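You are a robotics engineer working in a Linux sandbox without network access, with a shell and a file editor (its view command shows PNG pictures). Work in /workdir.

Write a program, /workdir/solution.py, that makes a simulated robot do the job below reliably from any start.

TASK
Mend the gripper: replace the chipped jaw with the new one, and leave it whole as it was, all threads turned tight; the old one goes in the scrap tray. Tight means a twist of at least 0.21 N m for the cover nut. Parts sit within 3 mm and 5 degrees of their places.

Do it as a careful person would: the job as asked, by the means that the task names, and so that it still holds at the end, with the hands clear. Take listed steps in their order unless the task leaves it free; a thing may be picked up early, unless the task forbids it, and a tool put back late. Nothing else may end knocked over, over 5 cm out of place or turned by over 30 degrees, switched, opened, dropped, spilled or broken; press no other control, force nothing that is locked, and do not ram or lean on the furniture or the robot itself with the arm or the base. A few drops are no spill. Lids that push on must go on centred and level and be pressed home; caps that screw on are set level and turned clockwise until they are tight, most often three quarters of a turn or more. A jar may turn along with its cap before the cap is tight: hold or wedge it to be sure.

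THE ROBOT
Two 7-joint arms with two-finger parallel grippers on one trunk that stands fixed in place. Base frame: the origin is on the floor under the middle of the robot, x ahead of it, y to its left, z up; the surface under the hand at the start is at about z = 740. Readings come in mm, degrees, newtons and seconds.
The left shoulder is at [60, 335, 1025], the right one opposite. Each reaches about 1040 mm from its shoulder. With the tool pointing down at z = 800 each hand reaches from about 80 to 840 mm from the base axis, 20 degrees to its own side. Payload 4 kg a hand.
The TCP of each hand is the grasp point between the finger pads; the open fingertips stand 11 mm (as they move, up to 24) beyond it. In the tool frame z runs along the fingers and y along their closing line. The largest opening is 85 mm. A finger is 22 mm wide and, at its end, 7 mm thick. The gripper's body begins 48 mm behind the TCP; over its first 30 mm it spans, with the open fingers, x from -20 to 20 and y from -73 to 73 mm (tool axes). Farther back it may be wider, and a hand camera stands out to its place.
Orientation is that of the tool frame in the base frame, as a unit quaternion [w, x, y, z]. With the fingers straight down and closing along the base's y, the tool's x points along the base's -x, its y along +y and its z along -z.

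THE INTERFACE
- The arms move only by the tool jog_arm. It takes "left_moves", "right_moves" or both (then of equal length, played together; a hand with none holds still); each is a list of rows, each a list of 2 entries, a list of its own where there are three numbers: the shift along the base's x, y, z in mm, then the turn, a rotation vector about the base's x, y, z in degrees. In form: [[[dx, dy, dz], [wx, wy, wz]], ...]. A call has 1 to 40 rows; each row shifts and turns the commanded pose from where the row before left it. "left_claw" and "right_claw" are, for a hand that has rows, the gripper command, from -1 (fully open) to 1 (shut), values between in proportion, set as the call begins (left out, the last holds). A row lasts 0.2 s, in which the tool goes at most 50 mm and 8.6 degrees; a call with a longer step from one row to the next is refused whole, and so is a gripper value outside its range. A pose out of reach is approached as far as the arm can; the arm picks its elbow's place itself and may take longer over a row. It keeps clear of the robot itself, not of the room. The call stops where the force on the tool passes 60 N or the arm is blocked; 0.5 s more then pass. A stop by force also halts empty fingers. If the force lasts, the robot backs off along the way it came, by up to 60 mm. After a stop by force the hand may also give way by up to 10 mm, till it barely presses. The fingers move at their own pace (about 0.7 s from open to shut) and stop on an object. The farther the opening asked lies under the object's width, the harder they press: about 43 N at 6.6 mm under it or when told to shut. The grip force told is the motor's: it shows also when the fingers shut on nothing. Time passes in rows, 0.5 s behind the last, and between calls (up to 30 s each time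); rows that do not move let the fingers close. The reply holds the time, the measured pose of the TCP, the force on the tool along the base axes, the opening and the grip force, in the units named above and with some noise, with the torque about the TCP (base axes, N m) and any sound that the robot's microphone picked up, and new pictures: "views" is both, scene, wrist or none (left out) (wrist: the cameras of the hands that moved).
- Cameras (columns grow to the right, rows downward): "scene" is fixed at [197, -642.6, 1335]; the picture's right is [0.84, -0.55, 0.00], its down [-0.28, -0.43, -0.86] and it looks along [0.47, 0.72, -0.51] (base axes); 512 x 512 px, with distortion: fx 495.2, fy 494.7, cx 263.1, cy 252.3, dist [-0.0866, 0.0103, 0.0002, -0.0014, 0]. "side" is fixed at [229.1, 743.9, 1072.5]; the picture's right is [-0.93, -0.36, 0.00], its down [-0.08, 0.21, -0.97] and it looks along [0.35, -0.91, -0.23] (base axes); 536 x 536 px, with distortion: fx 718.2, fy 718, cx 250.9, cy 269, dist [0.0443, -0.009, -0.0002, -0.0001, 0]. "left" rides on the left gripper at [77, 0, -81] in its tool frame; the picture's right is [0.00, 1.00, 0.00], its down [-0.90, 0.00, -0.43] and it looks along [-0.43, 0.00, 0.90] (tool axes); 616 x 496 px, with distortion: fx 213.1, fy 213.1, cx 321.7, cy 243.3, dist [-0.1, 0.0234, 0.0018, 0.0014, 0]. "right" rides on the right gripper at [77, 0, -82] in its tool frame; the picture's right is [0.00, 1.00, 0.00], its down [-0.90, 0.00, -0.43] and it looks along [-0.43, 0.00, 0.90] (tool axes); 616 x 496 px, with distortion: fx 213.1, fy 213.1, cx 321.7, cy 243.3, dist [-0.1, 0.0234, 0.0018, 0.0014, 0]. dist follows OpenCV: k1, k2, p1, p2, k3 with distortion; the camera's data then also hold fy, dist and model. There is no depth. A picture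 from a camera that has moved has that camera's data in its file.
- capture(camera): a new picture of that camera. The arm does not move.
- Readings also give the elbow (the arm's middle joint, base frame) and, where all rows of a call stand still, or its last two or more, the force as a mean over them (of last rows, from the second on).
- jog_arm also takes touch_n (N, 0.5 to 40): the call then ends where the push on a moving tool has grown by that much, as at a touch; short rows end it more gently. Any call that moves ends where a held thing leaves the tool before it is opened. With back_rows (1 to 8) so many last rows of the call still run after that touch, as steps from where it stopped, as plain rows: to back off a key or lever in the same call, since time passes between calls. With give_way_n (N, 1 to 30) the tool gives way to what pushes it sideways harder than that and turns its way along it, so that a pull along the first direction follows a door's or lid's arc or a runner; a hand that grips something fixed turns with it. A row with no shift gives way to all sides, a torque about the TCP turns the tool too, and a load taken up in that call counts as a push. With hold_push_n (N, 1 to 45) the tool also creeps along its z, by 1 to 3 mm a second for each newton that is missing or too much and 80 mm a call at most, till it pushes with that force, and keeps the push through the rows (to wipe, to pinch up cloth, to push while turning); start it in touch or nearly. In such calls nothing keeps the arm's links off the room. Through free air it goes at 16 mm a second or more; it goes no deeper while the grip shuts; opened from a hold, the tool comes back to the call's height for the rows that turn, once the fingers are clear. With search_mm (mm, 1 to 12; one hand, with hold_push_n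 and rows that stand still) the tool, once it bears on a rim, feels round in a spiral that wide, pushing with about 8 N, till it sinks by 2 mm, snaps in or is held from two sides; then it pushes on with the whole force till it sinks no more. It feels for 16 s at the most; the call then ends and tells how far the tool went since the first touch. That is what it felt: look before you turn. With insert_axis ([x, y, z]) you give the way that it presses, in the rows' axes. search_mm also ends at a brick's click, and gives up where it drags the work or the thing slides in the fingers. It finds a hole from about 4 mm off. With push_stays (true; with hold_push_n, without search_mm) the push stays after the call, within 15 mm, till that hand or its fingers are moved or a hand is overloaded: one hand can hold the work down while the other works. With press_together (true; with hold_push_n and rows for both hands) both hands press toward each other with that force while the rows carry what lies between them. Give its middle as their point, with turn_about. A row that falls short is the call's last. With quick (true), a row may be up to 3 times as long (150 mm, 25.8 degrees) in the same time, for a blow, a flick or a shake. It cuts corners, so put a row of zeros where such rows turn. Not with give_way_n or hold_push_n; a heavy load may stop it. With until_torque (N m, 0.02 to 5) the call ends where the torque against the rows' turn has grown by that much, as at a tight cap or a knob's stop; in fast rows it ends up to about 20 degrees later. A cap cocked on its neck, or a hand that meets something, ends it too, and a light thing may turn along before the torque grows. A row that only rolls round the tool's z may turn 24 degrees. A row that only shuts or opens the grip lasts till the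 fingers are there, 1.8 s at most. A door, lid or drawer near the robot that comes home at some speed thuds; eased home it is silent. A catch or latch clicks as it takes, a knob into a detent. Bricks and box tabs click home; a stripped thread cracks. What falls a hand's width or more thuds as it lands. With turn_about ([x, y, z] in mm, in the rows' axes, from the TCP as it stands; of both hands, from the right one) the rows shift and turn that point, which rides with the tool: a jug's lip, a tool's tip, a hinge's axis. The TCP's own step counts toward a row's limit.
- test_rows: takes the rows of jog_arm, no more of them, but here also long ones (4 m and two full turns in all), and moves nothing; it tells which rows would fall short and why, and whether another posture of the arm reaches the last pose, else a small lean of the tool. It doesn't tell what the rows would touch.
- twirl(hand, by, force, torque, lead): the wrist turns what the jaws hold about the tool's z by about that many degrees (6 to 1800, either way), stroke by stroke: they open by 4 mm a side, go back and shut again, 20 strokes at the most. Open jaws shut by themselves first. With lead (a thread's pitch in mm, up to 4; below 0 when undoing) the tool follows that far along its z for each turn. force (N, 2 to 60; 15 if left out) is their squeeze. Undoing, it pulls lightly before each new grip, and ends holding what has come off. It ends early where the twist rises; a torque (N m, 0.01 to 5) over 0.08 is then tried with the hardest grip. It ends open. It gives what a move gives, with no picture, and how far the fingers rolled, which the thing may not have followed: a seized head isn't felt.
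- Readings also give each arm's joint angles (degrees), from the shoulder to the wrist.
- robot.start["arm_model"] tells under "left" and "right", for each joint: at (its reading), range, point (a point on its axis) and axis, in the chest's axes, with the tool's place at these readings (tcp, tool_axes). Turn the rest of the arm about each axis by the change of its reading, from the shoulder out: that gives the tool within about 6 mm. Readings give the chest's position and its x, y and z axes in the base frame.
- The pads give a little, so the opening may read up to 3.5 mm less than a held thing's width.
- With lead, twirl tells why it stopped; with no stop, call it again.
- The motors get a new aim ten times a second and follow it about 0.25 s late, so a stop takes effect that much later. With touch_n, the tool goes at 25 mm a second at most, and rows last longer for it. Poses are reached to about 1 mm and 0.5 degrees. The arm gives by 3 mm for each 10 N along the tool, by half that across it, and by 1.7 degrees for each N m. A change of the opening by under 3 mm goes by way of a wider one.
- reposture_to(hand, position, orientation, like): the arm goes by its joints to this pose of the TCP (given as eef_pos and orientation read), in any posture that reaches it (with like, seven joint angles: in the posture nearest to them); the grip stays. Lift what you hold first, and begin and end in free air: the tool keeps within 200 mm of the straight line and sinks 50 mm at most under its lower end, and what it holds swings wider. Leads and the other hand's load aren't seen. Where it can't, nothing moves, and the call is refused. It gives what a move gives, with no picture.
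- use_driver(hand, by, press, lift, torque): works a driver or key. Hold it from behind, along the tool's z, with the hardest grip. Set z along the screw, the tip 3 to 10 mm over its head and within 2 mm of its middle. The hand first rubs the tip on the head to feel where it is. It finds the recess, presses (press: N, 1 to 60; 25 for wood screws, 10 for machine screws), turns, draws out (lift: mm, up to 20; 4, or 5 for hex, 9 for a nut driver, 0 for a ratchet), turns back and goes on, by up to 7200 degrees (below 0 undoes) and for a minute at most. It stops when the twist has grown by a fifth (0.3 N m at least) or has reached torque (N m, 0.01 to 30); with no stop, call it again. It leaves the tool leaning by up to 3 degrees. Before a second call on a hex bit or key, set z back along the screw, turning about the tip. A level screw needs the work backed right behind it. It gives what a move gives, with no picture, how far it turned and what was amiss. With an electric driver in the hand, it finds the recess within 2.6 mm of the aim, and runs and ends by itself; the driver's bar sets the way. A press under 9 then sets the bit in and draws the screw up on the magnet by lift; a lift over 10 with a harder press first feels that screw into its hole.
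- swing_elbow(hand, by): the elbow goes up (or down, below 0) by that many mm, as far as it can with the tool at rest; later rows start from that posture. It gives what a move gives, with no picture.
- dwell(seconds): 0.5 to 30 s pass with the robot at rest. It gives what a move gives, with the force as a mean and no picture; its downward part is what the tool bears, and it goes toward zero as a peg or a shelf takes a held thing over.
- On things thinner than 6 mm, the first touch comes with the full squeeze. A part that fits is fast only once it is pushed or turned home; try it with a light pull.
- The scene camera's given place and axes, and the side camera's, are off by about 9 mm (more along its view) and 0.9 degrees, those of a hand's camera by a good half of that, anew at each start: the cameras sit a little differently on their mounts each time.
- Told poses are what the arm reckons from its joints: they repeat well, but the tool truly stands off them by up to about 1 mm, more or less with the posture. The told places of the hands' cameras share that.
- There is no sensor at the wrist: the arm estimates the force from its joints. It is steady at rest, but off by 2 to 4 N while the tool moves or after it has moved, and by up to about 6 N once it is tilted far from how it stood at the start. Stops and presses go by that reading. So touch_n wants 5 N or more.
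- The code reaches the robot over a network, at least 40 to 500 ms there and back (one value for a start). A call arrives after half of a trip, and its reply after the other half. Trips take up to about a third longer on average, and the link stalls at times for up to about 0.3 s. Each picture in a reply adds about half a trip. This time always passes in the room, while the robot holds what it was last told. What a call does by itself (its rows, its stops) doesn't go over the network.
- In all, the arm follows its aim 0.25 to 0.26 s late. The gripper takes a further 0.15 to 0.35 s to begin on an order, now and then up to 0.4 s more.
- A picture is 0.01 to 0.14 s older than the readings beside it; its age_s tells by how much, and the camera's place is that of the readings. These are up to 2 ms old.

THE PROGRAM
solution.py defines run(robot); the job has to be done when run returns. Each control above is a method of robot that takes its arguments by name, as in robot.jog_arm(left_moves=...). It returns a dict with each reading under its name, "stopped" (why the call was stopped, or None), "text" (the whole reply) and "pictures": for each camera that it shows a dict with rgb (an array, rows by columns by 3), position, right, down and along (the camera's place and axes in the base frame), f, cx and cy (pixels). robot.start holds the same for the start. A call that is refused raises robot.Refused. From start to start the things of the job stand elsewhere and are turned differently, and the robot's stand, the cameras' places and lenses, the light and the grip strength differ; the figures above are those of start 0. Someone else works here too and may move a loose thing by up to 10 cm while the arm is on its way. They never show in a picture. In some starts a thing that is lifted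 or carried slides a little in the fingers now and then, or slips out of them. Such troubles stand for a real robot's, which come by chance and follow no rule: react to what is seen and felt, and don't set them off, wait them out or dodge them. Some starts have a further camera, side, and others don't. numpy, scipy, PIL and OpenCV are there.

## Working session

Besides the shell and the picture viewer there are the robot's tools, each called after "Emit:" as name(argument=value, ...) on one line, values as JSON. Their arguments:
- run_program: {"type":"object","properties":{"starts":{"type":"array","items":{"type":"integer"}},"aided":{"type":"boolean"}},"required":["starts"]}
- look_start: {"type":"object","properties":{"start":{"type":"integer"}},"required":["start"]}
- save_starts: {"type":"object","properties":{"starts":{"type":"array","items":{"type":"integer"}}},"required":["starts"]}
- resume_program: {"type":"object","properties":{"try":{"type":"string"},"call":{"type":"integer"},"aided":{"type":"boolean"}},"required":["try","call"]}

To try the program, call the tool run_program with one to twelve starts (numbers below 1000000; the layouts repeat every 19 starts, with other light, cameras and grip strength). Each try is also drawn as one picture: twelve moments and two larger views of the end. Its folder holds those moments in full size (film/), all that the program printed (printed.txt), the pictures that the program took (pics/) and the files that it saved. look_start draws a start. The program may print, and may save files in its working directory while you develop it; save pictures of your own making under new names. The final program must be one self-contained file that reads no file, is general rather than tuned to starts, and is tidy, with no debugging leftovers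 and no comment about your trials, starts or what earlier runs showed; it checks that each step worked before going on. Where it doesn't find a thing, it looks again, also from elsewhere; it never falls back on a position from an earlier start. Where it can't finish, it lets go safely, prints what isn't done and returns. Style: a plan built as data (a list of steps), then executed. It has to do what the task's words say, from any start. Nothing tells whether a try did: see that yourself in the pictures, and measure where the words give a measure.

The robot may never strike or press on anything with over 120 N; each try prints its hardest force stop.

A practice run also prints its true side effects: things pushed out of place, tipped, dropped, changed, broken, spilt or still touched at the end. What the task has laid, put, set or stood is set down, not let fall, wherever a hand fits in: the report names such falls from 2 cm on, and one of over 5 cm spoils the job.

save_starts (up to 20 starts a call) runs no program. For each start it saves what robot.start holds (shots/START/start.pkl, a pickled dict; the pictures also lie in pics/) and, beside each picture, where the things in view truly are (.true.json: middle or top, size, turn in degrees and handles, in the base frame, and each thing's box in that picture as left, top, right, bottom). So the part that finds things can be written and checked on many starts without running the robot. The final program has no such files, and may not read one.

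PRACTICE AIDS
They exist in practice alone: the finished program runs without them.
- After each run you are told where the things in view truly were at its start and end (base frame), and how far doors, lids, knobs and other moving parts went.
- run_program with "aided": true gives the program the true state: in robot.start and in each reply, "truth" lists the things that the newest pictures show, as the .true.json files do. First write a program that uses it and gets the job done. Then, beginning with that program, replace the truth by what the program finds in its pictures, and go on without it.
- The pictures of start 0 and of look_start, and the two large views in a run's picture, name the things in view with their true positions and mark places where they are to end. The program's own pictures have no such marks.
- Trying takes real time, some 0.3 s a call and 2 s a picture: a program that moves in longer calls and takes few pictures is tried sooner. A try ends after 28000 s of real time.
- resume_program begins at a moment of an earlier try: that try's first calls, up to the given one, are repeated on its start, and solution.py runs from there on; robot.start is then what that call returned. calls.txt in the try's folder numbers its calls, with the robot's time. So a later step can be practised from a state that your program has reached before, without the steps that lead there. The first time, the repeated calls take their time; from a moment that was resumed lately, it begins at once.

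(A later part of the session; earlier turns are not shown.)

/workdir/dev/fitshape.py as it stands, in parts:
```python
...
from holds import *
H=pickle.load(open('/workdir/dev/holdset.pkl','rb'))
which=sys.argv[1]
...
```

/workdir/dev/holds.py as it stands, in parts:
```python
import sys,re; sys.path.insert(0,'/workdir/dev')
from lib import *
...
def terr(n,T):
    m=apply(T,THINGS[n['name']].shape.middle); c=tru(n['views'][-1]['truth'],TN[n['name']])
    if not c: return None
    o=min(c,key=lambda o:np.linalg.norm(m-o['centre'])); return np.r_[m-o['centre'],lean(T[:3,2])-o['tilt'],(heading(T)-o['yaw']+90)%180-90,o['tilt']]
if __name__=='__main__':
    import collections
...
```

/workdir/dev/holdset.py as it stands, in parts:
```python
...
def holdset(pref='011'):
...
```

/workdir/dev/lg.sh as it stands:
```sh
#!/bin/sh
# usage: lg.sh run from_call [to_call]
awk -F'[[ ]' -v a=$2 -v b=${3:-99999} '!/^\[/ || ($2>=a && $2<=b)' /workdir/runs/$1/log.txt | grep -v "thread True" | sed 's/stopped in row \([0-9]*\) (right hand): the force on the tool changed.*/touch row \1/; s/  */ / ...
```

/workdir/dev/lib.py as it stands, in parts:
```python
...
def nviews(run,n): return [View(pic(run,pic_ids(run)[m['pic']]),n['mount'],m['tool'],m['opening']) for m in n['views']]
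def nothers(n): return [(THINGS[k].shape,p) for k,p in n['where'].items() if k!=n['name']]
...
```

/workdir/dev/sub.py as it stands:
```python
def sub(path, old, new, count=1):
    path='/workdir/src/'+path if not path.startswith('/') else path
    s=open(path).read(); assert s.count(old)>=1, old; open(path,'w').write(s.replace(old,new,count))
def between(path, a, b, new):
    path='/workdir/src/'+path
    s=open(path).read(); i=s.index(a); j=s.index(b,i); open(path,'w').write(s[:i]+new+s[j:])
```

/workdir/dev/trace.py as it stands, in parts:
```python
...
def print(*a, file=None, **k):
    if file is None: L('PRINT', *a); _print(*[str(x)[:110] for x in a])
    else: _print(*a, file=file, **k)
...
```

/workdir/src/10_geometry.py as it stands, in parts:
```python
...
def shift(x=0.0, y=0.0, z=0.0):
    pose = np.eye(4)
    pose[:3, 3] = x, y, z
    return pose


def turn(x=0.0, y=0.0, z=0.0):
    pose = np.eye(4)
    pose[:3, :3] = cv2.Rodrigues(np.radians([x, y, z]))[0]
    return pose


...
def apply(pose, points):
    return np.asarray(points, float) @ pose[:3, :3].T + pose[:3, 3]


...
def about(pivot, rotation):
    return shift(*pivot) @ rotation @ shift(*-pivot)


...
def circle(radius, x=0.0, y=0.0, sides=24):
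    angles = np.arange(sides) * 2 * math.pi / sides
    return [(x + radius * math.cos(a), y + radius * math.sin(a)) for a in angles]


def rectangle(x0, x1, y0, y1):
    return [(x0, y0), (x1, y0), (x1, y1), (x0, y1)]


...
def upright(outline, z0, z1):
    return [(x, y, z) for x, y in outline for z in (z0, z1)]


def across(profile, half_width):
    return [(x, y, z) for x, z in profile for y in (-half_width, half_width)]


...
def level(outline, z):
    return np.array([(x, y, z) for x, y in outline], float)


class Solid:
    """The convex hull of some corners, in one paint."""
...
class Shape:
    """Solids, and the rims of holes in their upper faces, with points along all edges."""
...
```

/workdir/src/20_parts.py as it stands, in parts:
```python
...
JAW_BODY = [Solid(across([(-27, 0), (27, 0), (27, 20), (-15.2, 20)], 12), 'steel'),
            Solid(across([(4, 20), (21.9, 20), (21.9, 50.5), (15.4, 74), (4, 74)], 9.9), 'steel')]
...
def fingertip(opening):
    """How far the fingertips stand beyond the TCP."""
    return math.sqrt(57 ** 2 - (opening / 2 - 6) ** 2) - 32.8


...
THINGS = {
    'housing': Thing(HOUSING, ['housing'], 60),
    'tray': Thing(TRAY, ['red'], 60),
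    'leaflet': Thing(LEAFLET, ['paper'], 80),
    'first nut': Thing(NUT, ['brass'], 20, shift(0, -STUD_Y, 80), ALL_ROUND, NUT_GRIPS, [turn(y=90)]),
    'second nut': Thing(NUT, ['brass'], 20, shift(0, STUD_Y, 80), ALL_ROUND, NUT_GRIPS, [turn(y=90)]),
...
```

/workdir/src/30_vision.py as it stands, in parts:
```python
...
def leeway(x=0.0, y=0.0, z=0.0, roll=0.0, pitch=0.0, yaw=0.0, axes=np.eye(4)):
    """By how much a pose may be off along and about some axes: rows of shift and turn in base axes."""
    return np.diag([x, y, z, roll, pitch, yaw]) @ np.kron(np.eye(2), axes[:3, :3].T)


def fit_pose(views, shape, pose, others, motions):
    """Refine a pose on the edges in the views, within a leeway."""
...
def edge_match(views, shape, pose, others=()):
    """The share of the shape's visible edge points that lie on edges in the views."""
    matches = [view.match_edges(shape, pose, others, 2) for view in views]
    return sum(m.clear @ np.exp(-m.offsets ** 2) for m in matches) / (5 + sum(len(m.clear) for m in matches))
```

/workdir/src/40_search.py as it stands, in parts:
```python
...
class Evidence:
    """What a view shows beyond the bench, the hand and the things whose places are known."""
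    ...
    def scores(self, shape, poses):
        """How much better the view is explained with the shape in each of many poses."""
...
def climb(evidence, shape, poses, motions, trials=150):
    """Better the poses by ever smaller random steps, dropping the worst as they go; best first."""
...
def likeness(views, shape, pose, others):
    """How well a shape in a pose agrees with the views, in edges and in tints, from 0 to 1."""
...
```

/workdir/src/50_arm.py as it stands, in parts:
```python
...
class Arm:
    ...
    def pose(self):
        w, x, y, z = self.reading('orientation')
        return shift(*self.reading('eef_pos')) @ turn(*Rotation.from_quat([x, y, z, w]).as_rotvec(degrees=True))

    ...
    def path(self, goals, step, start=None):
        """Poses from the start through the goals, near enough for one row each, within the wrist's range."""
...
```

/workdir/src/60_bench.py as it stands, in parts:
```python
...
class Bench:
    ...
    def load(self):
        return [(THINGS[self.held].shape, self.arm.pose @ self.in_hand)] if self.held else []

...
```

```bash
cd /workdir && python - <<'E'
import sys; sys.path.insert(0,'/workdir/dev')
from sub import *
between('20_parts.py','NUT = Shape(','WEDGE = Shape(','''NUT = Shape(
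    [Solid(upright(circle(9), 0, 10), 'brass'),
     Solid([*upright(circle(15, sides=36), 10, 19.2), *level(circle(14.2, sides=36), 20)], 'brass')],
    [level(circle(3.6, sides=12), 20)])
''')
between('20_parts.py','JAW_BODY =','TRAY = Shape(','''JAW_BODY = [Solid(across([(-27, 0), (27.2, 0), (27.2, 20), (-15.2, 20)], 11.7), 'steel'),
            Solid(across([(4, 20), (22, 20), (22, 50), (15.2, 74), (4, 74)], 9.9), 'steel')]
JAW = Shape([*JAW_BODY, Solid(across(rectangle(0, 4, 42.3, 74), 9.9), 'orange')])
CHIPPED_JAW = Shape([*JAW_BODY, Solid(across(rectangle(0, 4, 42.3, 60), 9.9), 'brown'),
                     Solid(across(rectangle(6.5, 15, 73.8, 74.1), 9.5), 'red')])
''')
E
cat > dev/t_hold.py <<'E'
import sys,time,collections; sys.path.insert(0,'/workdir/dev')
from holds import *
from multiprocessing import Pool
H=[n for n in pickle.load(open('/workdir/dev/holdset.pkl','rb')) if not (n['run']=='011_start6' and 380<n['n']<420)]
SL=list(itertools.product(range(-4,40),range(-15,16,3)))
def one(n):
    v=nviews(n['run'],n)[0]; tool=v.hand[0][1]; shape=THINGS[n['name']].shape; pose=n['nominal']; others=nothers(n)
    if 'cover'==n['name'] and n['views'][0]['opening']<26.3: pose=pose@turn(z=-7)
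    t=time.time(); e=Evidence(v,others)
    pads=apply(tool,(0,0,fingertip(n['views'][0]['opening'])-8))
    poses=np.array([about(pads,turn(*p*tool[:3,1]))@shift(z=-d)@pose for d,p in SL])
    s=e.scores(shape,poses); s=s/s.max()-np.array([(p/50)**2 for d,p in SL])
    i=s.argmax()
    lw=leeway(0.4,0.4,0.15,0.15,0.3,0.3,axes=tool)
    fits=[fit_pose([v],shape,T,others,lw) for T in (pose,poses[i])]
    sc=e.scores(shape,np.array(fits)); em=[edge_match([v],shape,T,others) for T in fits]
    return n['run'][9:],n['n'],n['name'],SL[i],sc[1]/sc[0],em,[terr(n,T) for T in (pose,*fits)],time.time()-t
if __name__=='__main__':
    R=[r for r in Pool(2).map(one,H) if r[6][0] is not None]; pickle.dump(R,open('/workdir/my/th.pkl','wb'))
    G=collections.defaultdict(list)
    for r in R:
        G[r[2][-3:]+('U' if 'nut' in r[2] and r[1]<250 else '')].append(r[6])
        if abs(r[3][0])>1 or r[3][1] or abs(r[6][0][2])>2: print(*r[:4],round(r[4],2),np.round(r[5],2),r[6][0][:4].round(1),r[6][2][:4].round(1))
    for k,E in G.items(): print(k,len(E),[np.percentile(abs(np.array(E))[:,j,:5],75,0) for j in range(3)])
    print(np.mean([r[-1] for r in R]))
E
OMP_NUM_THREADS=1 python dev/t_hold.py
```

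```text
0 89 first nut (2, 0) 1.05 [0.47 0.58] [ 0.8 -0.3 -0.5 -2.7] [ 1.1 -0.4 -2.4 -2.7]
0 171 second nut (1, 6) 1.16 [0.17 0.47] [ 0.5 -0.8  1.4  0.3] [-0.2 -0.1  0.5  5.7]
0 175 second nut (3, 0) 1.11 [0.21 0.51] [-1.  -0.2  0.6  0. ] [-1.3 -0.2 -2.3  0. ]
0 194 cover (1, 3) 0.99 [0.39 0.48] [ 0.3 -1.  -0.9 -2.7] [-0.1 -0.6 -1.8 -0.3]
0 198 cover (-3, 3) 1.02 [0.42 0.32] [-0.5 -0.5 -1.1 -2.7] [-0.1 -0.2  1.8 -0.2]
0 259 chipped jaw (2, 0) 0.97 [0.56 0.57] [ 0.5 -0.3  0.4 -0.3] [ 0.  -0.5 -1.6 -0.1]
0 286 new jaw (1, 3) 0.96 [0.64 0.6 ] [ 0.6 -0.1  0.1 -0.7] [ 0.4  0.4 -0.3  2.2]
0 448 first nut (-2, -3) 1.02 [0.24 0.55] [1.7 0.8 0.1 2.8] [1.4 0.8 2.  0.2]
0 469 first nut (-1, 0) 1.0 [0.42 0.59] [-0.3  0.  -2.6  0.2] [-0.1 -0.  -1.5  0.2]
0 473 first nut (-3, 0) 1.34 [0.2  0.64] [ 0.1  0.5 -2.5  0.5] [0.  0.8 0.5 0.5]
10 101 first nut (5, 0) 1.27 [0.24 0.42] [ 2.7 -1.9 -0.1 -0.4] [ 2.7 -1.8 -5.1 -0.4]
10 105 first nut (6, -3) 1.35 [0.19 0.38] [-2.9 -1.7  0.1  0.2] [-3.4 -2.1 -5.8  0.8]
10 183 second nut (3, -3) 1.17 [0.24 0.65] [ 1.  -0.9  0.3 -0.5] [ 1.5 -1.1 -2.6  2.2]
10 187 second nut (3, -3) 1.25 [0.13 0.6 ] [-1.1 -1.4  0.  -0.3] [-1.4 -1.7 -2.9  2.7]
10 229 wedge (-1, -3) 1.02 [0.67 0.53] [0.7 0.9 0.3 0.1] [0.3 0.2 1.3 2.9]
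10 256 chipped jaw (0, -3) 1.06 [0.57 0.46] [0.1 0.2 0.8 0.3] [0.2 0.  0.3 2.9]
10 283 new jaw (1, 3) 1.03 [0.67 0.55] [-0.1  0.3 -0.1  0.3] [-0.2 -0.2 -0.5  2.7]
10 314 wedge (-2, -3) 1.04 [0.56 0.55] [ 0.6  0.2 -0.9  0.2] [ 0.3 -0.6  1.1  3. ]
10 360 second nut (0, -6) 1.03 [0.69 0.56] [ 0.7  0.1 -0.8 -0.5] [ 0.  -0.2 -0.8 -3.5]
10 431 first nut (1, -3) 1.03 [0.74 0.75] [-0.5 -0.9 -0.4  0.4] [-0.8 -1.1 -1.4 -2.5]
11 113 first nut (4, 0) 1.23 [0.18 0.43] [ 1.5 -1.3  0.4 -2.9] [ 1.3 -1.1 -3.6 -2.9]
11 117 first nut (4, 0) 1.12 [0.22 0.4 ] [-1.  -0.8 -0.2  2.9] [-0.8 -0.6 -4.2  2.9]
11 195 second nut (3, -3) 1.1 [0.28 0.74] [-0.3 -0.2  1.4 -0.7] [ 0.1 -0.9 -1.5  2.2]
11 199 second nut (1, -3) 1.04 [0.55 0.56] [ 1.4 -0.3  1.8  0.9] [ 0.9 -0.2  0.9  2.1]
11 278 chipped jaw (0, -12) 0.94 [0.53 0.29] [ 0.1 -0.3 -1.6  0.4] [-1.5 -1.3 -3.8 12.1]
11 351 cover (-2, 3) 0.98 [0.73 0.31] [ 0.  -0.1 -0.   0. ] [-0.  -0.3  1.9  2.8]
11 355 cover (0, 3) 0.98 [0.74 0.49] [ 0.4 -0.4 -0.4  0.5] [ 0.2  0.2 -0.5  2.4]
11 454 first nut (-1, -6) 0.99 [0.56 0.52] [ 1.2 -0.  -1.3  0.3] [ 0.5 -0.2 -0.2  6.3]
13 89 first nut (-2, -3) 1.15 [0.21 0.44] [-1.6  1.3 -0.2 -0.9] [-1.4  1.2  1.8  2. ]
13 93 first nut (-2, 3) 1.03 [0.34 0.6 ] [1.7 0.8 0.3 0.1] [ 2.1  0.9  2.2 -2.9]
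13 250 chipped jaw (2, 0) 1.01 [0.48 0.53] [-0.  -0.2  0.2  0.2] [ 0.4 -0.7 -1.9  0.2]
13 283 new jaw (2, 9) 1.16 [0.53 0.26] [-0.4  0.1 -0.8  0.2] [ 1.1  0.1 -4.6  8.9]
13 356 second nut (1, 3) 1.01 [0.51 0.57] [-0.5  0.1  0.1  0.2] [ 0.1  0.1 -0.9  2.9]
13 432 first nut (-2, 0) 1.01 [0.46 0.57] [ 0.1  0.2 -0.3  0.1] [0.3 0.2 1.7 0.1]
13 436 first nut (-1, -3) 1.02 [0.67 0.62] [ 0.6  0.6 -0.9  0.1] [0.5 0.2 0.2 3. ]
14 89 first nut (4, 3) 1.24 [0.22 0.52] [ 1.8 -2.1  0.  -1.1] [ 1.3 -1.5 -4.   0.1]
14 93 first nut (5, 3) 1.25 [0.22 0.45] [-2.5 -1.9 -0.6  1.3] [-1.9 -1.4 -5.6  4.2]
14 171 second nut (2, 0) 1.18 [0.21 0.74] [ 0.6 -1.3  0.   0.3] [ 0.5 -1.  -2.   0.3]
14 175 second nut (2, -3) 0.99 [0.58 0.64] [-1.6  0.3 -0.2 -0. ] [-2.1  0.4 -2.3 -3. ]
14 250 chipped jaw (3, 6) 1.01 [0.59 0.49] [-0.4  0.8  0.1  0.1] [-0.4  1.3 -1.6  6. ]
14 289 new jaw (1, 3) 1.05 [0.69 0.6 ] [-0.9  0.1 -1.5  0.2] [-0.8  0.5 -3.1  3. ]
14 358 cover (-1, 3) 1.03 [0.67 0.63] [-0.5 -0.1 -1.   0.2] [-0.2  0.4 -0.1  2.9]
14 362 cover (0, 3) 1.06 [0.69 0.62] [-0.7  0.  -1.5  0.4] [-0.5  0.2 -1.5  2.9]
15 89 first nut (2, 3) 1.07 [0.59 0.55] [-0.1 -0.6  0.  -0.6] [-0.2 -0.5 -1.9  1.6]
15 93 first nut (1, 3) 1.0 [0.66 0.56] [-0.6 -0.7 -0.6 -1.1] [-0.3 -0.4 -1.6 -3.9]
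15 171 second nut (2, 0) 1.08 [0.39 0.7 ] [ 0.8 -1.1  0.2  0.2] [ 0.8 -0.9 -1.8  0.2]
15 175 second nut (2, 3) 1.04 [0.37 0.53] [-0.7 -0.2  0.4 -0.2] [-0.3  0.1 -1.6  2.7]
15 198 cover (0, 3) 1.01 [0.76 0.61] [-0.3 -0.   0.2  0.3] [-0.1  0.6  0.1  2.5]
15 223 wedge (2, -3) 0.97 [0.6  0.45] [-0.2  0.   0.3  0.3] [-0.9 -0.7 -1.7  3.2]
15 250 chipped jaw (-2, -3) 1.02 [0.58 0.52] [0.1 0.4 1.2 0.4] [0.1 0.1 2.7 2.7]
15 254 chipped jaw (2, 0) 1.19 [0.61 0.58] [ 0.6  0.1  1.7 -0.1] [ 0.3 -0.1 -0.5 -0.3]
15 277 new jaw (0, 3) 1.09 [0.7  0.56] [ 0.1  0.4 -0.8  0.1] [ 0.7  0.4 -1.4  3. ]
15 327 cover (-1, 3) 1.0 [0.69 0.47] [-0.3 -0.1 -0.7  0.3] [0.1 0.6 0.2 2.6]
15 355 second nut (0, -3) 1.0 [0.65 0.56] [ 0.2  0.5 -0.6  0.3] [-0.3  0.6 -0.5  3.3]
15 427 first nut (1, -3) 1.01 [0.69 0.68] [ 0.4 -0.2  0.5  0.2] [-0.1 -0.3 -0.4  3.1]
15 440 first nut (2, -3) 1.03 [0.44 0.56] [-0.3 -0.3 -0.5  0.2] [-1.  -0.3 -2.4  3.1]
15 444 first nut (0, 3) 0.97 [0.72 0.65] [ 0.3 -0.2 -0.1 -0.3] [ 0.4  0.3 -0.1  1.3]
15 562 first nut (1, 3) 1.04 [0.53 0.63] [ 0.5 -0.5  0.4 -0.6] [ 0.3 -0.2 -0.6  2.3]
15 566 first nut (1, -3) 1.03 [0.71 0.68] [ 0.1 -0.1 -0.3  1. ] [-0.4 -0.1 -1.3  4. ]
16 89 first nut (0, 3) 0.99 [0.63 0.61] [ 0.3 -0.9 -0.8 -3.4] [ 0.2 -0.9 -0.7 -0.7]
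16 171 second nut (1, -6) 1.04 [0.49 0.45] [-0.  -0.7 -0.2 -2.6] [ 0.5 -1.2 -1.1  3. ]
16 221 wedge (-1, 3) 1.01 [0.59 0.46] [-0.5 -0.1 -0.7 -0.3] [0.  0.8 0.4 2.6]
16 244 chipped jaw (8, -3) 1.99 [0.24 0.4 ] [-0.7  1.5 11.8  0.1] [-0.9  1.2  3.4  3. ]
16 304 chipped jaw (4, -9) 1.12 [0.44 0.47] [-2.6 -3.5 -0.8  7.7] [-2.9 -4.1 -3.4 16.7]
16 308 chipped jaw (7, -9) 1.12 [0.48 0.48] [-2.4 -3.3 -2.1  8.1] [-3.2 -4.6 -7.7 17.1]
16 343 new jaw (1, 3) 1.12 [0.63 0.59] [-0.  -0.2  0.5  0.1] [ 0.1 -0.5 -1.1  3. ]
16 389 wedge (-2, 0) 1.12 [0.37 0.59] [ 0.   0.3 -0.3  0.3] [0.1 0.2 1.7 0.2]
16 393 wedge (-2, 0) 1.15 [0.39 0.59] [-0.2  0.3 -0.9 -0.4] [ 0.2  0.2  1.1 -0.5]
16 431 cover (-1, -3) 0.98 [0.58 0.47] [-0.9 -0.6 -0.9  0. ] [-0.8 -0.6  0.   2.9]
16 450 second nut (-1, -3) 1.0 [0.69 0.51] [-0.5 -0.1 -0.7  0.2] [-0.3 -0.1  0.3  2.9]
16 454 second nut (0, -3) 0.98 [0.72 0.66] [-0.5 -0.2 -0.4  0. ] [-0.8 -0.5 -0.3  3. ]
16 531 first nut (-1, -3) 0.96 [0.69 0.6 ] [ 0.2 -0.5 -1.  -0.5] [ 0.  -0.8 -0.  -3.4]
2 118 first nut (1, 0) 1.03 [0.44 0.56] [-0.3  1.1  2.1  0.1] [-0.3  1.   1.1  0.1]
2 122 first nut (0, 6) 1.04 [0.47 0.51] [0.8 0.7 2.  0.1] [ 1.4  1.   2.  -2.1]
2 200 second nut (2, -3) 1.05 [0.59 0.44] [ 0.3  1.   0.8 -0.5] [ 0.7  0.2 -1.1  1.9]
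2 204 second nut (0, -3) 1.01 [0.65 0.58] [ 0.8  0.7  0.4 -0.6] [ 0.4  0.5  0.4 -3.6]
2 223 cover (1, 3) 1.06 [0.37 0.64] [-1.7 -1.7  0.5 -3.9] [-1.4 -1.  -0.5 -0.8]
2 281 chipped jaw (-1, -3) 1.02 [0.59 0.47] [-0.4 -0.8 -0.5  0.1] [-0.6 -1.  -0.1  2.9]
2 349 wedge (0, 3) 1.04 [0.49 0.52] [-0.9 -0.2 -0.5 -0.5] [-0.3  0.9 -0.4  2.5]
2 372 cover (-2, 0) 1.05 [0.67 0.59] [-0.6 -0.7 -0.9  0.1] [-0.1 -0.5  0.9  0.3]
2 376 cover (-2, 0) 1.01 [0.61 0.57] [-0.4 -0.3 -1.3 -0.1] [-0.1  0.2  0.5 -0.2]
2 381 cover (-2, 3) 1.06 [0.36 0.55] [-0.7 -0.1 -1.  -4.1] [-0.4  0.2  1.  -1.1]
2 383 cover (-3, 0) 1.03 [0.39 0.41] [-0.7 -0.6 -1.  -3.7] [-0.6 -0.6  1.9 -3.7]
2 417 second nut (0, -3) 1.01 [0.7  0.66] [-0.5  0.   0.   0.2] [-0.8 -0.2  0.   3. ]
2 421 second nut (1, -3) 1.06 [0.72 0.66] [-0.7 -0.3 -0.5  0.3] [-1.4 -0.7 -1.5  3.2]
2 493 first nut (0, -3) 1.04 [0.65 0.58] [-0.  -0.  -0.1  0.2] [-0.6 -0.2 -0.   2.9]
2 497 first nut (0, -6) 1.0 [0.7  0.54] [-0.5 -0.3 -0.4 -0.1] [-1.1 -0.7 -0.4 -1.9]
3 89 first nut (3, -3) 1.14 [0.17 0.51] [ 0.9 -0.7  0.4 -2.6] [ 1.3 -0.9 -2.6  0.4]
3 93 first nut (2, -3) 1.11 [0.28 0.57] [-1.2 -0.4 -0.3 -2.5] [-1.7 -0.4 -2.2 -0.5]
3 171 second nut (3, -3) 1.25 [0.16 0.58] [ 0.7 -1.1  1.   0.2] [ 0.9 -1.4 -2.   3.1]
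3 175 second nut (2, -3) 1.14 [0.25 0.58] [-1.7 -0.9  0.2  0.1] [-2.2 -0.9 -1.8  3.1]
3 194 cover (1, 3) 0.99 [0.4  0.41] [-1.2 -0.9 -1.1 -1.8] [-1.6 -0.6 -2.   0.9]
3 198 cover (-2, 3) 1.03 [0.42 0.42] [-0.5 -0.5 -1.2 -1.5] [-0.3  0.1  0.7  1.2]
3 254 chipped jaw (0, 3) 1.25 [0.51 0.45] [-0.5  0.1 -1.3  0.3] [-0.7  0.5 -0.8  3.2]
3 283 new jaw (-2, -3) 1.0 [0.56 0.45] [-0.6 -0.  -0.6  0.2] [-1.   0.   2.   3.1]
3 353 cover (-2, 0) 1.01 [0.51 0.45] [-0.5  0.1 -0.4  0.1] [-0.5  0.4  1.5  0.2]
3 357 cover (-2, 0) 1.0 [0.51 0.51] [-0.5  0.5 -1.  -0.2] [-0.8  0.9  0.9 -0. ]
3 362 cover (0, -3) 1.1 [0.43 0.52] [-0.9 -0.1 -1.2 -3.9] [-1.2 -0.4 -1.1 -1.8]
3 364 cover (-4, -3) 1.05 [0.45 0.34] [-0.7  0.  -1.3 -4.1] [-0.6 -0.1  2.7 -1.9]
3 386 second nut (0, -3) 1.02 [0.52 0.46] [-0.7 -0.6 -0.9  0.3] [-1.1 -0.5 -0.9  3.2]
3 390 second nut (-1, -3) 0.99 [0.53 0.53] [-1.1  0.5 -1.  -0.6] [-1.4  0.4  0.   1.6]
3 462 first nut (-1, -3) 1.01 [0.38 0.47] [-0.7  0.3 -0.8 -0.9] [-1.   0.4  0.2  2. ]
4 89 first nut (1, -3) 1.06 [0.58 0.58] [-0.7 -0.5  0.9 -0.7] [-0.3 -0.8 -0.   2.3]
4 93 first nut (0, -3) 1.01 [0.64 0.6 ] [ 1.5  0.   1.2 -1.7] [ 1.1 -0.2  1.3  1.2]
4 196 second nut (1, -6) 1.18 [0.52 0.39] [ 0.7 -0.9 -0.9 -0.5] [ 0.4 -1.  -2.4 -6.5]
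6 155 first nut (2, 0) 1.07 [0.59 0.68] [ 1.1  0.3  0.  -1.1] [ 1.3  0.4 -1.9 -1.1]
6 159 first nut (2, 0) 1.08 [0.27 0.64] [-0.4 -0.6  0.4  0.3] [-0.2 -0.7 -1.6  0.4]
6 237 second nut (3, 0) 1.03 [0.33 0.6 ] [ 1.6 -0.6  0.9  0.9] [ 1.6 -0.4 -2.1  0.9]
6 241 second nut (4, 0) 1.27 [0.22 0.5 ] [-1.  -1.1  0.6  1. ] [-1.  -1.2 -3.4  1. ]
6 260 cover (-2, 0) 1.02 [0.58 0.44] [ 0.6  0.5 -0.  -1.7] [ 0.9  0.7  1.9 -1.7]
6 264 cover (-2, 0) 1.03 [0.59 0.5 ] [ 0.5  1.1 -0.6 -1.9] [ 0.9  1.3  1.4 -1.9]
6 343 wedge (-2, 3) 1.12 [0.44 0.62] [ 0.4  0.9 -1.8  1.7] [ 1.6  0.1 -0.   1.4]
6 366 chipped jaw (34, 9) -106.65 [0.45 0.49] [ 1.5 -2.6 29.6 -0.7] [ 1.5  4.1 -2.2  7.7]
6 371 chipped jaw (7, 3) -1.6 [0.3  0.27] [-3.3 -8.2 29.4  0.2] [-3.  -7.7 22.9  3.1]
6 435 new jaw (-1, -3) 0.97 [0.76 0.56] [ 0.8 -0.4 -0.4  0.6] [ 1.2 -0.6 -0.   2.7]
9 89 first nut (5, 0) 1.22 [0.14 0.47] [ 1.7 -0.   2.   0.5] [ 1.8 -0.2 -2.9  0.5]
9 93 first nut (3, 0) 1.16 [0.22 0.51] [-0.2  0.8  1.7  0.3] [-0.2  1.  -1.3  0.3]
9 171 second nut (2, -3) 1.12 [0.26 0.64] [ 1.5  0.9  1.4 -0.7] [ 1.8  0.8 -0.6  2.2]
9 175 second nut (1, 3) 1.04 [0.33 0.56] [-0.5  0.7  1.2  0. ] [0.  0.8 0.3 3. ]
9 221 wedge (5, 0) 1.52 [0.23 0.65] [0.6 1.  5.7 0.3] [0.4 1.3 0.7 0.2]
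9 244 chipped jaw (3, 0) 1.03 [0.42 0.46] [ 1.  -0.3  0.5  0.1] [ 0.7 -0.3 -2.4  0.2]
9 248 chipped jaw (4, 6) 1.1 [0.38 0.44] [-0.2 -0.5  3.4 -1.8] [0.1 0.9 0.6 4.1]
9 283 new jaw (-1, -3) 1.04 [0.64 0.49] [0.5 0.3 0.9 0.1] [0.2 0.6 2.6 3. ]
9 310 wedge (-1, 3) 1.06 [0.56 0.5 ] [0.7 2.  0.5 0.1] [1.  2.9 1.5 2.9]
9 314 wedge (-1, 3) 1.23 [0.55 0.5 ] [1.2 0.9 0.3 0.7] [1.7 2.1 1.3 2.2]
9 369 second nut (0, -3) 1.0 [0.65 0.56] [0.3 0.4 0.7 0.3] [0.1 0.4 0.7 3.3]
9 373 second nut (-1, 3) 1.03 [0.74 0.64] [0.7 1.  0.5 0.5] [1.5 1.  1.5 2.5]
9 449 first nut (-2, 0) 1.04 [0.5 0.6] [ 1.4  1.4  0.5 -0.1] [ 1.4  1.8  2.5 -0.1]
nutU 48 [array([ 1.45,  1.06,  0.97,  1.13, 38.08]), array([ 1.36,  1.05,  1.06,  1.12, 38.08]), array([ 1.42,  1.06,  2.44,  2.85, 37.99])]
ver 47 [array([0.69, 0.61, 1.03, 0.85, 0.59]), array([0.82, 0.78, 0.97, 0.78, 0.55]), array([0.62, 0.68, 1.3 , 1.43, 0.53])]
dge 46 [array([0.66, 0.65, 0.99, 0.65, 0.72]), array([0.68, 0.6 , 0.98, 0.63, 0.71]), array([0.64, 0.73, 1.11, 0.9 , 0.66])]
jaw 47 [array([0.64, 0.82, 1.22, 0.44, 0.37]), array([0.8 , 0.9 , 1.17, 0.42, 0.42]), array([0.89, 0.88, 2.06, 3.01, 0.38])]
nut 47 [array([ 0.7 ,  0.56,  0.78,  0.46, 44.27]), array([ 0.7 ,  0.56,  0.77,  0.45, 44.27]), array([ 0.79,  0.76,  1.25,  3.01, 44.17])]
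0.44644455706819575
```

```bash
cd /workdir && cat > dev/t_hold.py <<'E'
import sys,time,collections; sys.path.insert(0,'/workdir/dev')
from holds import *
from multiprocessing import Pool
H=[n for n in pickle.load(open('/workdir/dev/holdset.pkl','rb')) if not (n['run']=='011_start6' and 380<n['n']<420) and not('nut' in n['name'] and n['n']<250)]
def one(a):
    n,up=a
    v=nviews(n['run'],n)[0]; tool=v.hand[0][1]; shape=THINGS[n['name']].shape; pose=shift(z=up)@n['nominal']; others=nothers(n)
    if 'cover'==n['name'] and n['views'][0]['opening']<26.3: pose=pose@turn(z=-7)
    t=time.time(); e=Evidence(v,others)
    slid=np.array([shift(z=-d)@pose for d in range(-4,40,2)])
    lk=np.array([likeness([v],shape,T,others) for T in slid]); sc=e.scores(shape,slid)
    best=slid[[*np.argsort(-sc)[:2],*np.argsort(-lk)[:2]]]
    swung=climb([e],shape,best,leeway(z=2)+leeway(pitch=8,axes=tool),60)[0]
    play=leeway(0.4,0.4,0.4,0.2,0.4,0.3,axes=tool)
    fits=[fit_pose([v],shape,T,others,play) for T in (pose,*best,swung)]
    return dict(run=n['run'][9:],n=n['n'],name=n['name'],up=up,sc=e.scores(shape,np.array(fits)),lk=np.array([likeness([v],shape,T,others) for T in fits]),em=np.array([edge_match([v],shape,T,others) for T in fits]),err=[terr(n,T) for T in (pose,*fits[1:])],t=time.time()-t)
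if __name__=='__main__':
    rng=np.random.default_rng(0)
    R=[r for r in Pool(2).map(one,[(n,0) for n in H]+[(n,rng.uniform(3,{'jaw':25,'nut':8,'ver':12,'dge':12}[n['name'][-3:]])) for n in H[::2]]) if r['err'][0] is not None]; pickle.dump(R,open('/workdir/my/th.pkl','wb'))
E
OMP_NUM_THREADS=1 python dev/t_hold.py; cat > dev/t_hold2.py <<'E'
import pickle,numpy as np
np.set_printoptions(precision=2,suppress=True,linewidth=200)
R=pickle.load(open('/workdir/my/th.pkl','rb')); print(len(R),np.mean([r['t'] for r in R]))
for nm,f in dict(lk=lambda r:r['lk'],em=lambda r:r['em'],scem=lambda r:r['em']*r['sc'].clip(0),sclk=lambda r:r['lk']*r['sc'].clip(0)).items():
  for use in ((1,1,1,1),(1,1,0,0),(0,0,1,1)):
    for b in (1.15,1.3):
        E=np.array([r['err'][(f(r)*np.r_[b,use,1/b]).argmax()] for r in R]); up=np.array([r['up'] for r in R])>0
        bad=(abs(E[:,2])>3)|(abs(E[:,3])>3)|(np.hypot(E[:,0],E[:,1])>2.5)
        print(nm,use,b,'bad',bad[~up].sum(),bad[up].sum(),'>6',(abs(E[:,2])>6).sum(),np.sqrt((E[~up,:4].clip(-5,5)**2).mean(0)),np.sqrt((E[up,:4].clip(-5,5)**2).mean(0)))
E
python dev/t_hold2.py
```

```text
281 2.311569413256391
lk (1, 1, 1, 1) 1.15 bad 7 5 >6 2 [0.69 0.8  0.94 0.98] [0.68 0.82 1.09 1.07]
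lk (1, 1, 1, 1) 1.3 bad 9 6 >6 3 [0.69 0.8  0.98 0.99] [0.68 0.81 1.13 1.07]
lk (1, 1, 0, 0) 1.15 bad 7 4 >6 2 [0.69 0.8  0.98 0.98] [0.66 0.81 1.18 1.01]
lk (1, 1, 0, 0) 1.3 bad 9 5 >6 3 [0.69 0.81 0.99 0.99] [0.66 0.81 1.22 1.01]
lk (0, 0, 1, 1) 1.15 bad 8 5 >6 2 [0.69 0.8  0.97 0.98] [0.68 0.81 1.11 1.07]
lk (0, 0, 1, 1) 1.3 bad 9 6 >6 2 [0.69 0.81 0.92 1.06] [0.68 0.81 1.15 1.07]
em (1, 1, 1, 1) 1.15 bad 7 4 >6 3 [0.69 0.81 0.97 0.91] [0.67 0.81 1.04 0.95]
em (1, 1, 1, 1) 1.3 bad 9 5 >6 3 [0.69 0.81 0.99 0.99] [0.67 0.81 1.08 0.95]
em (1, 1, 0, 0) 1.15 bad 7 3 >6 4 [0.69 0.81 0.96 0.91] [0.68 0.83 1.15 1.01]
em (1, 1, 0, 0) 1.3 bad 9 4 >6 4 [0.69 0.81 0.99 0.99] [0.69 0.83 1.19 0.87]
em (0, 0, 1, 1) 1.15 bad 7 5 >6 3 [0.69 0.81 0.97 0.91] [0.68 0.81 1.12 0.95]
em (0, 0, 1, 1) 1.3 bad 9 6 >6 3 [0.69 0.81 0.99 0.99] [0.67 0.81 1.16 0.95]
scem (1, 1, 1, 1) 1.15 bad 7 4 >6 3 [0.7  0.8  1.02 0.93] [0.67 0.8  1.   1.08]
scem (1, 1, 1, 1) 1.3 bad 8 5 >6 3 [0.7  0.8  0.99 0.97] [0.67 0.8  1.04 1.08]
scem (1, 1, 0, 0) 1.15 bad 7 3 >6 3 [0.7  0.8  1.03 0.93] [0.66 0.8  1.1  1.04]
scem (1, 1, 0, 0) 1.3 bad 8 4 >6 3 [0.7  0.81 1.   0.97] [0.66 0.8  1.14 1.01]
scem (0, 0, 1, 1) 1.15 bad 7 5 >6 2 [0.7  0.8  0.94 1.  ] [0.67 0.8  1.09 1.08]
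scem (0, 0, 1, 1) 1.3 bad 8 6 >6 2 [0.7  0.81 0.92 1.03] [0.67 0.8  1.13 1.08]
sclk (1, 1, 1, 1) 1.15 bad 7 4 >6 2 [0.7  0.8  0.96 0.99] [0.67 0.81 1.01 1.08]
sclk (1, 1, 1, 1) 1.3 bad 7 5 >6 2 [0.7  0.81 0.9  1.03] [0.67 0.81 1.06 1.08]
sclk (1, 1, 0, 0) 1.15 bad 7 3 >6 2 [0.7  0.8  0.97 0.99] [0.66 0.81 1.12 1.04]
sclk (1, 1, 0, 0) 1.3 bad 7 4 >6 2 [0.7  0.81 0.91 1.03] [0.66 0.81 1.15 1.01]
sclk (0, 0, 1, 1) 1.15 bad 8 5 >6 2 [0.7  0.8  1.   0.99] [0.67 0.81 1.11 1.08]
sclk (0, 0, 1, 1) 1.3 bad 8 6 >6 2 [0.7  0.81 0.92 1.03] [0.67 0.8  1.15 1.08]
```

```bash
cd /workdir && python - <<'E'
import pickle,numpy as np
np.set_printoptions(precision=2,suppress=True,linewidth=200)
R=pickle.load(open('/workdir/my/th.pkl','rb'))
for r in R:
    i=(r['lk']*r['sc'].clip(0)*np.r_[1.2,1,1,0,0,1/1.2]).argmax(); e=r['err'][i]
    if abs(e[2])>3 or abs(e[3])>3 or np.hypot(*e[:2])>2.5: print(r['run'],r['n'],r['name'],round(r['up']),i,e[:4].round(1),r['lk'],r['sc'].round(),np.array(r['err'])[:,2].round(),np.array(r['err'])[5,3].round())
E
dev/lg.sh 011_start16 244 372 | grep -v "hold was\|realign" | cut -c1-150; dev/lg.sh 011_start9 287 296 | cut -c1-150; dev/lg.sh 011_start6 0 85 | cut -c1-100
```

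```text
16 304 chipped jaw 0 2 [-2.5 -3.5 -4.9  7.7] [0.22 0.22 0.27 0.28 0.27 0.21] [16237. 16810. 17046. 16219. 17046. 17416.] [-1. -6. -5. -3. -5. -2.] 16.0
16 308 chipped jaw 0 0 [-2.4 -3.3 -2.1  8.1] [0.36 0.36 0.31 0.36 0.39 0.32] [17046. 17046. 14489. 15623. 15968. 19431.] [ -2.  -2. -10.  -8.  -4.  -5.] 18.0
2 223 cover 0 0 [-1.7 -1.7  0.5 -3.9] [0.26 0.21 0.25 0.26 0.21 0.29] [115940. 109777. 123766. 115940. 109777. 112877.] [ 0. -1.  2.  0. -1. -2.] -2.0
2 381 cover 0 0 [-0.7 -0.1 -1.  -4.1] [0.28 0.27 0.3  0.3  0.28 0.27] [113183. 123021. 115377. 115377. 113183. 119814.] [-1.  3.  1.  1. -1.  2.] -4.0
3 364 cover 0 0 [-0.7  0.  -1.3 -4.1] [0.32 0.18 0.22 0.32 0.28 0.4 ] [85979. 85441. 82042. 85979. 78919. 92211.] [-1.  3.  0. -1. -3.  0.] 1.0
6 366 chipped jaw 0 5 [ 1.5 -2.5 -1.3  5. ] [0.11 0.29 0.21 0.24 0.22 0.34] [ -85. 7119. 5675. 5752. 6192. 8727.] [30. -8. -6. -4. -2. -1.] 5.0
6 371 chipped jaw 0 5 [-3.4 -8.2 11.4 -2.4] [0.14 0.12 0.13 0.15 0.14 0.11] [-1152.   293.   469. -1552.   -73.  1283.] [29. 11.  9. 33. 27. 11.] -2.0
16 304 chipped jaw 10 2 [-2.4 -3.4 -4.5  7.7] [0.08 0.26 0.26 0.26 0.26 0.21] [12727. 15604. 16100. 16260. 16100. 17425.] [10. -6. -5. -2. -5. -2.] 16.0
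2 381 cover 6 2 [-0.6 -0.1  1.2 -4.1] [0.15 0.26 0.29 0.29 0.29 0.27] [112793. 120925. 117229. 117229. 114246. 116935.] [ 5.  3.  1.  1. -0.  2.] -4.0
6 366 chipped jaw 20 5 [ 1.6 -2.6 27.2 10.8] [0.05 0.11 0.11 0.11 0.1  0.2 ] [-6904.  2822.  3055.  1618.  -187.  6089.] [50. 14. 12. 28. 30. 27.] 11.0
[244] hold now [-6.2 -0.3 68.8] h179.8 l161.0 ERR [-1.1 1.5 2.5] yaw 0.3 tilt 0
[246] jog_arm [] [588.5, 211.7, 953.8] F [1.9, 0.8, 1.7] T [-0.01, 0.35, 0.15] w 0.0 | the held thing left the tool; the commanded pose is now the mea
[246] PRINT Setback: the arm stopped on its way (the held thing left the tool; the commanded pose is now the measured one).
[251] likeness 0.40 [44, 45] [610.6 249.7 739.6] h-89.9 l1.2
[251] SEARCH tray [609.8 249.4 757. ]
[257] likeness 0.36 [46, 47, 48] [610.2 250.1 739.8] h90.2 l0.0
[257] LOCATED tray [610.2 250.1 739.5] h90.2 l0.0 ERR [0.2 0.1 0. ] yaw -179.8 tilt 0
[261] likeness 0.13 [49, 50] [591.1 -86.3 791.2] h-88.5 l1.1
[261] SEARCH chipped jaw [589. -84.6 923.6]
[273] likeness 0.12 [54, 55, 56] [816.6 -82.6 945. ] h-35.1 l135.2
[279] likeness 0.08 [57, 58, 59] [811.4 -9.7 962.1] h-72.7 l154.4
[285] likeness 0.11 [60, 61, 62] [ 840.8 -100.1 954.6] h-65.4 l133.8
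[297] likeness 0.48 [66, 67, 68] [369.7 92.4 758.6] h-35.6 l101.1
[297] LOCATED chipped jaw [369.7 92.4 758.6] h-35.6 l101.1 ERR [-2.3 -2.9 0.5] yaw -0.6 tilt 92
[298] WAY chipped jaw tray grip [ 11. -16.9 39.9] h-90.0 l70.0 22 goal [588.7 196. 755.5] h-35.6 l90.0 [(9, 1), (20, 10)]
[300] likeness 0.41 [69] [370.3 92.7 756.4] h-35.5 l99.6
[304] hold now [-41.3 -11.1 -0.9] h90.5 l61.9 ERR [-2.4 -3.4 -2.4] yaw 0.1 tilt 92
[308] hold now [-36.5 -11. -8.9] h90.2 l51.2 ERR [-2.2 -3. -1.1] yaw 0.7 tilt 74
[308] likeness 0.28 [71] [608.5 249.9 739.5] h88.3 l0.0
[310] jog_arm ['touch_n'] [614.8, 216.8, 784.7] F [3.1, -0.6, -0.2] T [0.21, 0.38, 0.59] w 22.0 | touch row 12
[310] LOWERED chipped jaw True [ 0.1 -0. 13.4]
[316] likeness 0.34 [72, 73] [609.6 249.8 739.2] h88.2 l2.5
[316] SEARCH tray [608.5 249.9 757. ]
[322] likeness 0.34 [74, 75, 76] [609.6 249.2 740.9] h-90.1 l0.0
[322] LOCATED tray [609.6 249.2 739.5] h-90.1 l0.0 ERR [-0.4 -0.8 0. ] yaw -0.1 tilt 0
[326] likeness 0.08 [77, 78] [586.9 196.5 769.5] h-38.2 l91.0
[326] SEARCH chipped jaw [608. 225.8 768.7]
[332] likeness 0.63 [79, 80, 81] [592.2 205.5 755.7] h-37.3 l92.9
[332] LOCATED chipped jaw [592.2 205.5 755.7] h-37.3 l92.9 ERR [-0.4 -1.1 -1.2] yaw 0.7 tilt 92
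[336] likeness 0.64 [82, 83] [ 532.3 -239.8 739.4] h-45.1 l0.2
[336] LOCATED new jaw [ 532.2 -239.7 739.5] h-45.1 l0.0 ERR [-0.8 -0.7 -0.5] yaw -0.1 tilt 0
[337] WAY new jaw seat grip [12. -0. 59.1] h-0.0 l180.0 20 goal [589.6 -85.1 791.5] h-90.1 l0.0 [(0, -55), (0, -114)]
[339] likeness 0.59 [84] [ 531.8 -239.6 739.5] h-44.4 l0.0
[343] hold now [-11. 0.2 60.4] h0.3 l178.3 ERR [-0.2 -0.1 -0.8] yaw 0.3 tilt 0
[347] hold now [-10.6 0.2 60.2] h0.2 l177.5 ERR [-0.7 -0.5 -1.1] yaw -0.1 tilt 2
[347] likeness 0.59 [86] [589.5 -50.7 739.5] h-90.2 l0.0
[349] jog_arm ['touch_n'] [590.0, -98.2, 851.9] F [-0.1, -0.9, -1.6] T [0.25, 0.08, 0.19] w 20.0 | touch row 13
[349] LOWERED new jaw True [0.5 0.2 0.7]
[355] likeness 0.67 [87, 88] [589.7 -83.6 791.5] h-90.1 l0.4
[355] LOCATED new jaw [589.9 -83.4 791.5] h-90.1 l0.0 ERR [-0.1 -0.4 -0.5] yaw -0.1 tilt 0
[356] WAY new jaw seat grip [12. 0. 59.1] h180.0 l180.0 20 goal [589.4 -85.1 791.5] h-90.2 l0.0 [(0, 66), (0, 66)]
[358] likeness 0.74 [89] [589.8 -83.4 791.5] h-90.2 l0.0
[362] hold now [11.6 -0. 57.8] h-179.9 l178.8 ERR [-0.2 -0.2 0.4] yaw -0.4 tilt 0
[366] hold now [12.1 0.2 58.2] h179.9 l179.4 ERR [ 0.1 -0. -0. ] yaw 0.3 tilt 1
[366] likeness 0.61 [91] [589.6 -50.4 739.5] h-90.1 l0.0
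[368] jog_arm ['touch_n'] [589.5, -97.4, 850.6] F [0.4, -0.2, -3.8] T [0.05, 0.15, 0.12] w 20.0 | touch row 13
[368] LOWERED new jaw True [0.2 0.1 1. ]
[287] hold was [-12.7 -0.2 58.1] h-0.0 l178.8 ERR [1. 1.7 1. ] yaw 0.7 tilt 1 w 19.9
[287] hold now [-8.8 0.2 60.7] h0.2 l175.1 ERR [ 0.6 1.7 -1.8] yaw 0.4 tilt 1
[287] likeness 0.63 [59] [ 590.3 -148.7 740.8] h-89.3 l0.0
[287] realign housing [ 590.3 -148.7 740.8] h-89.3 l0.0
[289] jog_arm ['touch_n'] [590.9, -197.7, 852.5] F [0.0, 0.0, -3.8] T [0.1, -0.03, -0.04] w 19.9 | touch row 13
[289] LOWERED new jaw True [-0.3 -0.5 -0.1]
[295] likeness 0.41 [60, 61] [ 591.1 -186.2 793.1] h-88.6 l1.4
[295] LOCATED new jaw [ 591.1 -185.3 792.8] h-88.6 l0.0 ERR [ 1.1 -3.3 0.8] yaw 1.4 tilt 0
[7] likeness 0.37 [1, 2, 3] [634.2 -52. 736.6] h-90.9 l0.0
[7] likeness 0.33 [1, 2, 3] [633.2 -51.4 736.7] h89.7 l0.0
[7] likeness 0.37 [1, 2, 3] [633.6 -51.6 736.5] h-90.0 l0.0
[19] likeness 0.62 [4, 5, 6, 7, 8, 9] [641.1 -49.7 739.9] h-90.1 l0.0
[19] likeness 0.21 [1, 2, 3] [905.2 4.1 741.3] h-176.5 l0.0
[19] likeness 0.19 [1, 2, 3] [905.1 5.3 738.8] h-178.5 l0.0
[19] likeness 0.39 [1, 2, 3] [ 124.5 -498.9 739.8] h179.9 l0.0
[19] likeness 0.44 [1, 2, 3] [663.3 252.4 738.7] h-89.1 l0.0
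[19] likeness 0.01 [1, 2, 3] [665.7 -4.8 741.5] h82.2 l0.0
[19] likeness 0.20 [1, 2, 3] [789.9 -46.7 738.7] h-96.8 l0.0
[19] likeness 0.18 [1, 2, 3] [801.7 26.1 738.6] h-113.9 l0.0
[19] SEARCH new jaw [640.6 -49.7 784.4]
[31] likeness 0.13 [13, 14, 15] [805.4 -33.2 859.4] h-16.1 l142.9
[37] likeness 0.15 [16, 17, 18] [808.4 -46.8 865.2] h-2.1 l90.3
[43] likeness 0.13 [19, 20, 21] [ 800.2 -139.4 879.7] h-128.7 l93.8
[55] likeness 0.14 [25, 26, 27] [793.9 -26.3 956.7] h-104.0 l153.1
[61] likeness 0.14 [28, 29, 30] [ 849.9 -187.9 816.9] h92.8 l95.2
[67] likeness 0.18 [31, 32, 33] [801.4 -75.5 832.7] h-55.7 l130.0
[79] likeness 0.19 [37, 38, 39] [ 804.3 -165.2 830.9] h59.1 l118.9
[85] likeness 0.73 [40, 41, 42] [ 535.7 -289.5 739.4] h98.3 l0.4
[85] mount [ 3.3 10.7 -2. ] h-0.4 l0.5 {'housing': '[641.1 -49.7 739.9] h-90.1 l0.0', 'leaflet': '[ 
```

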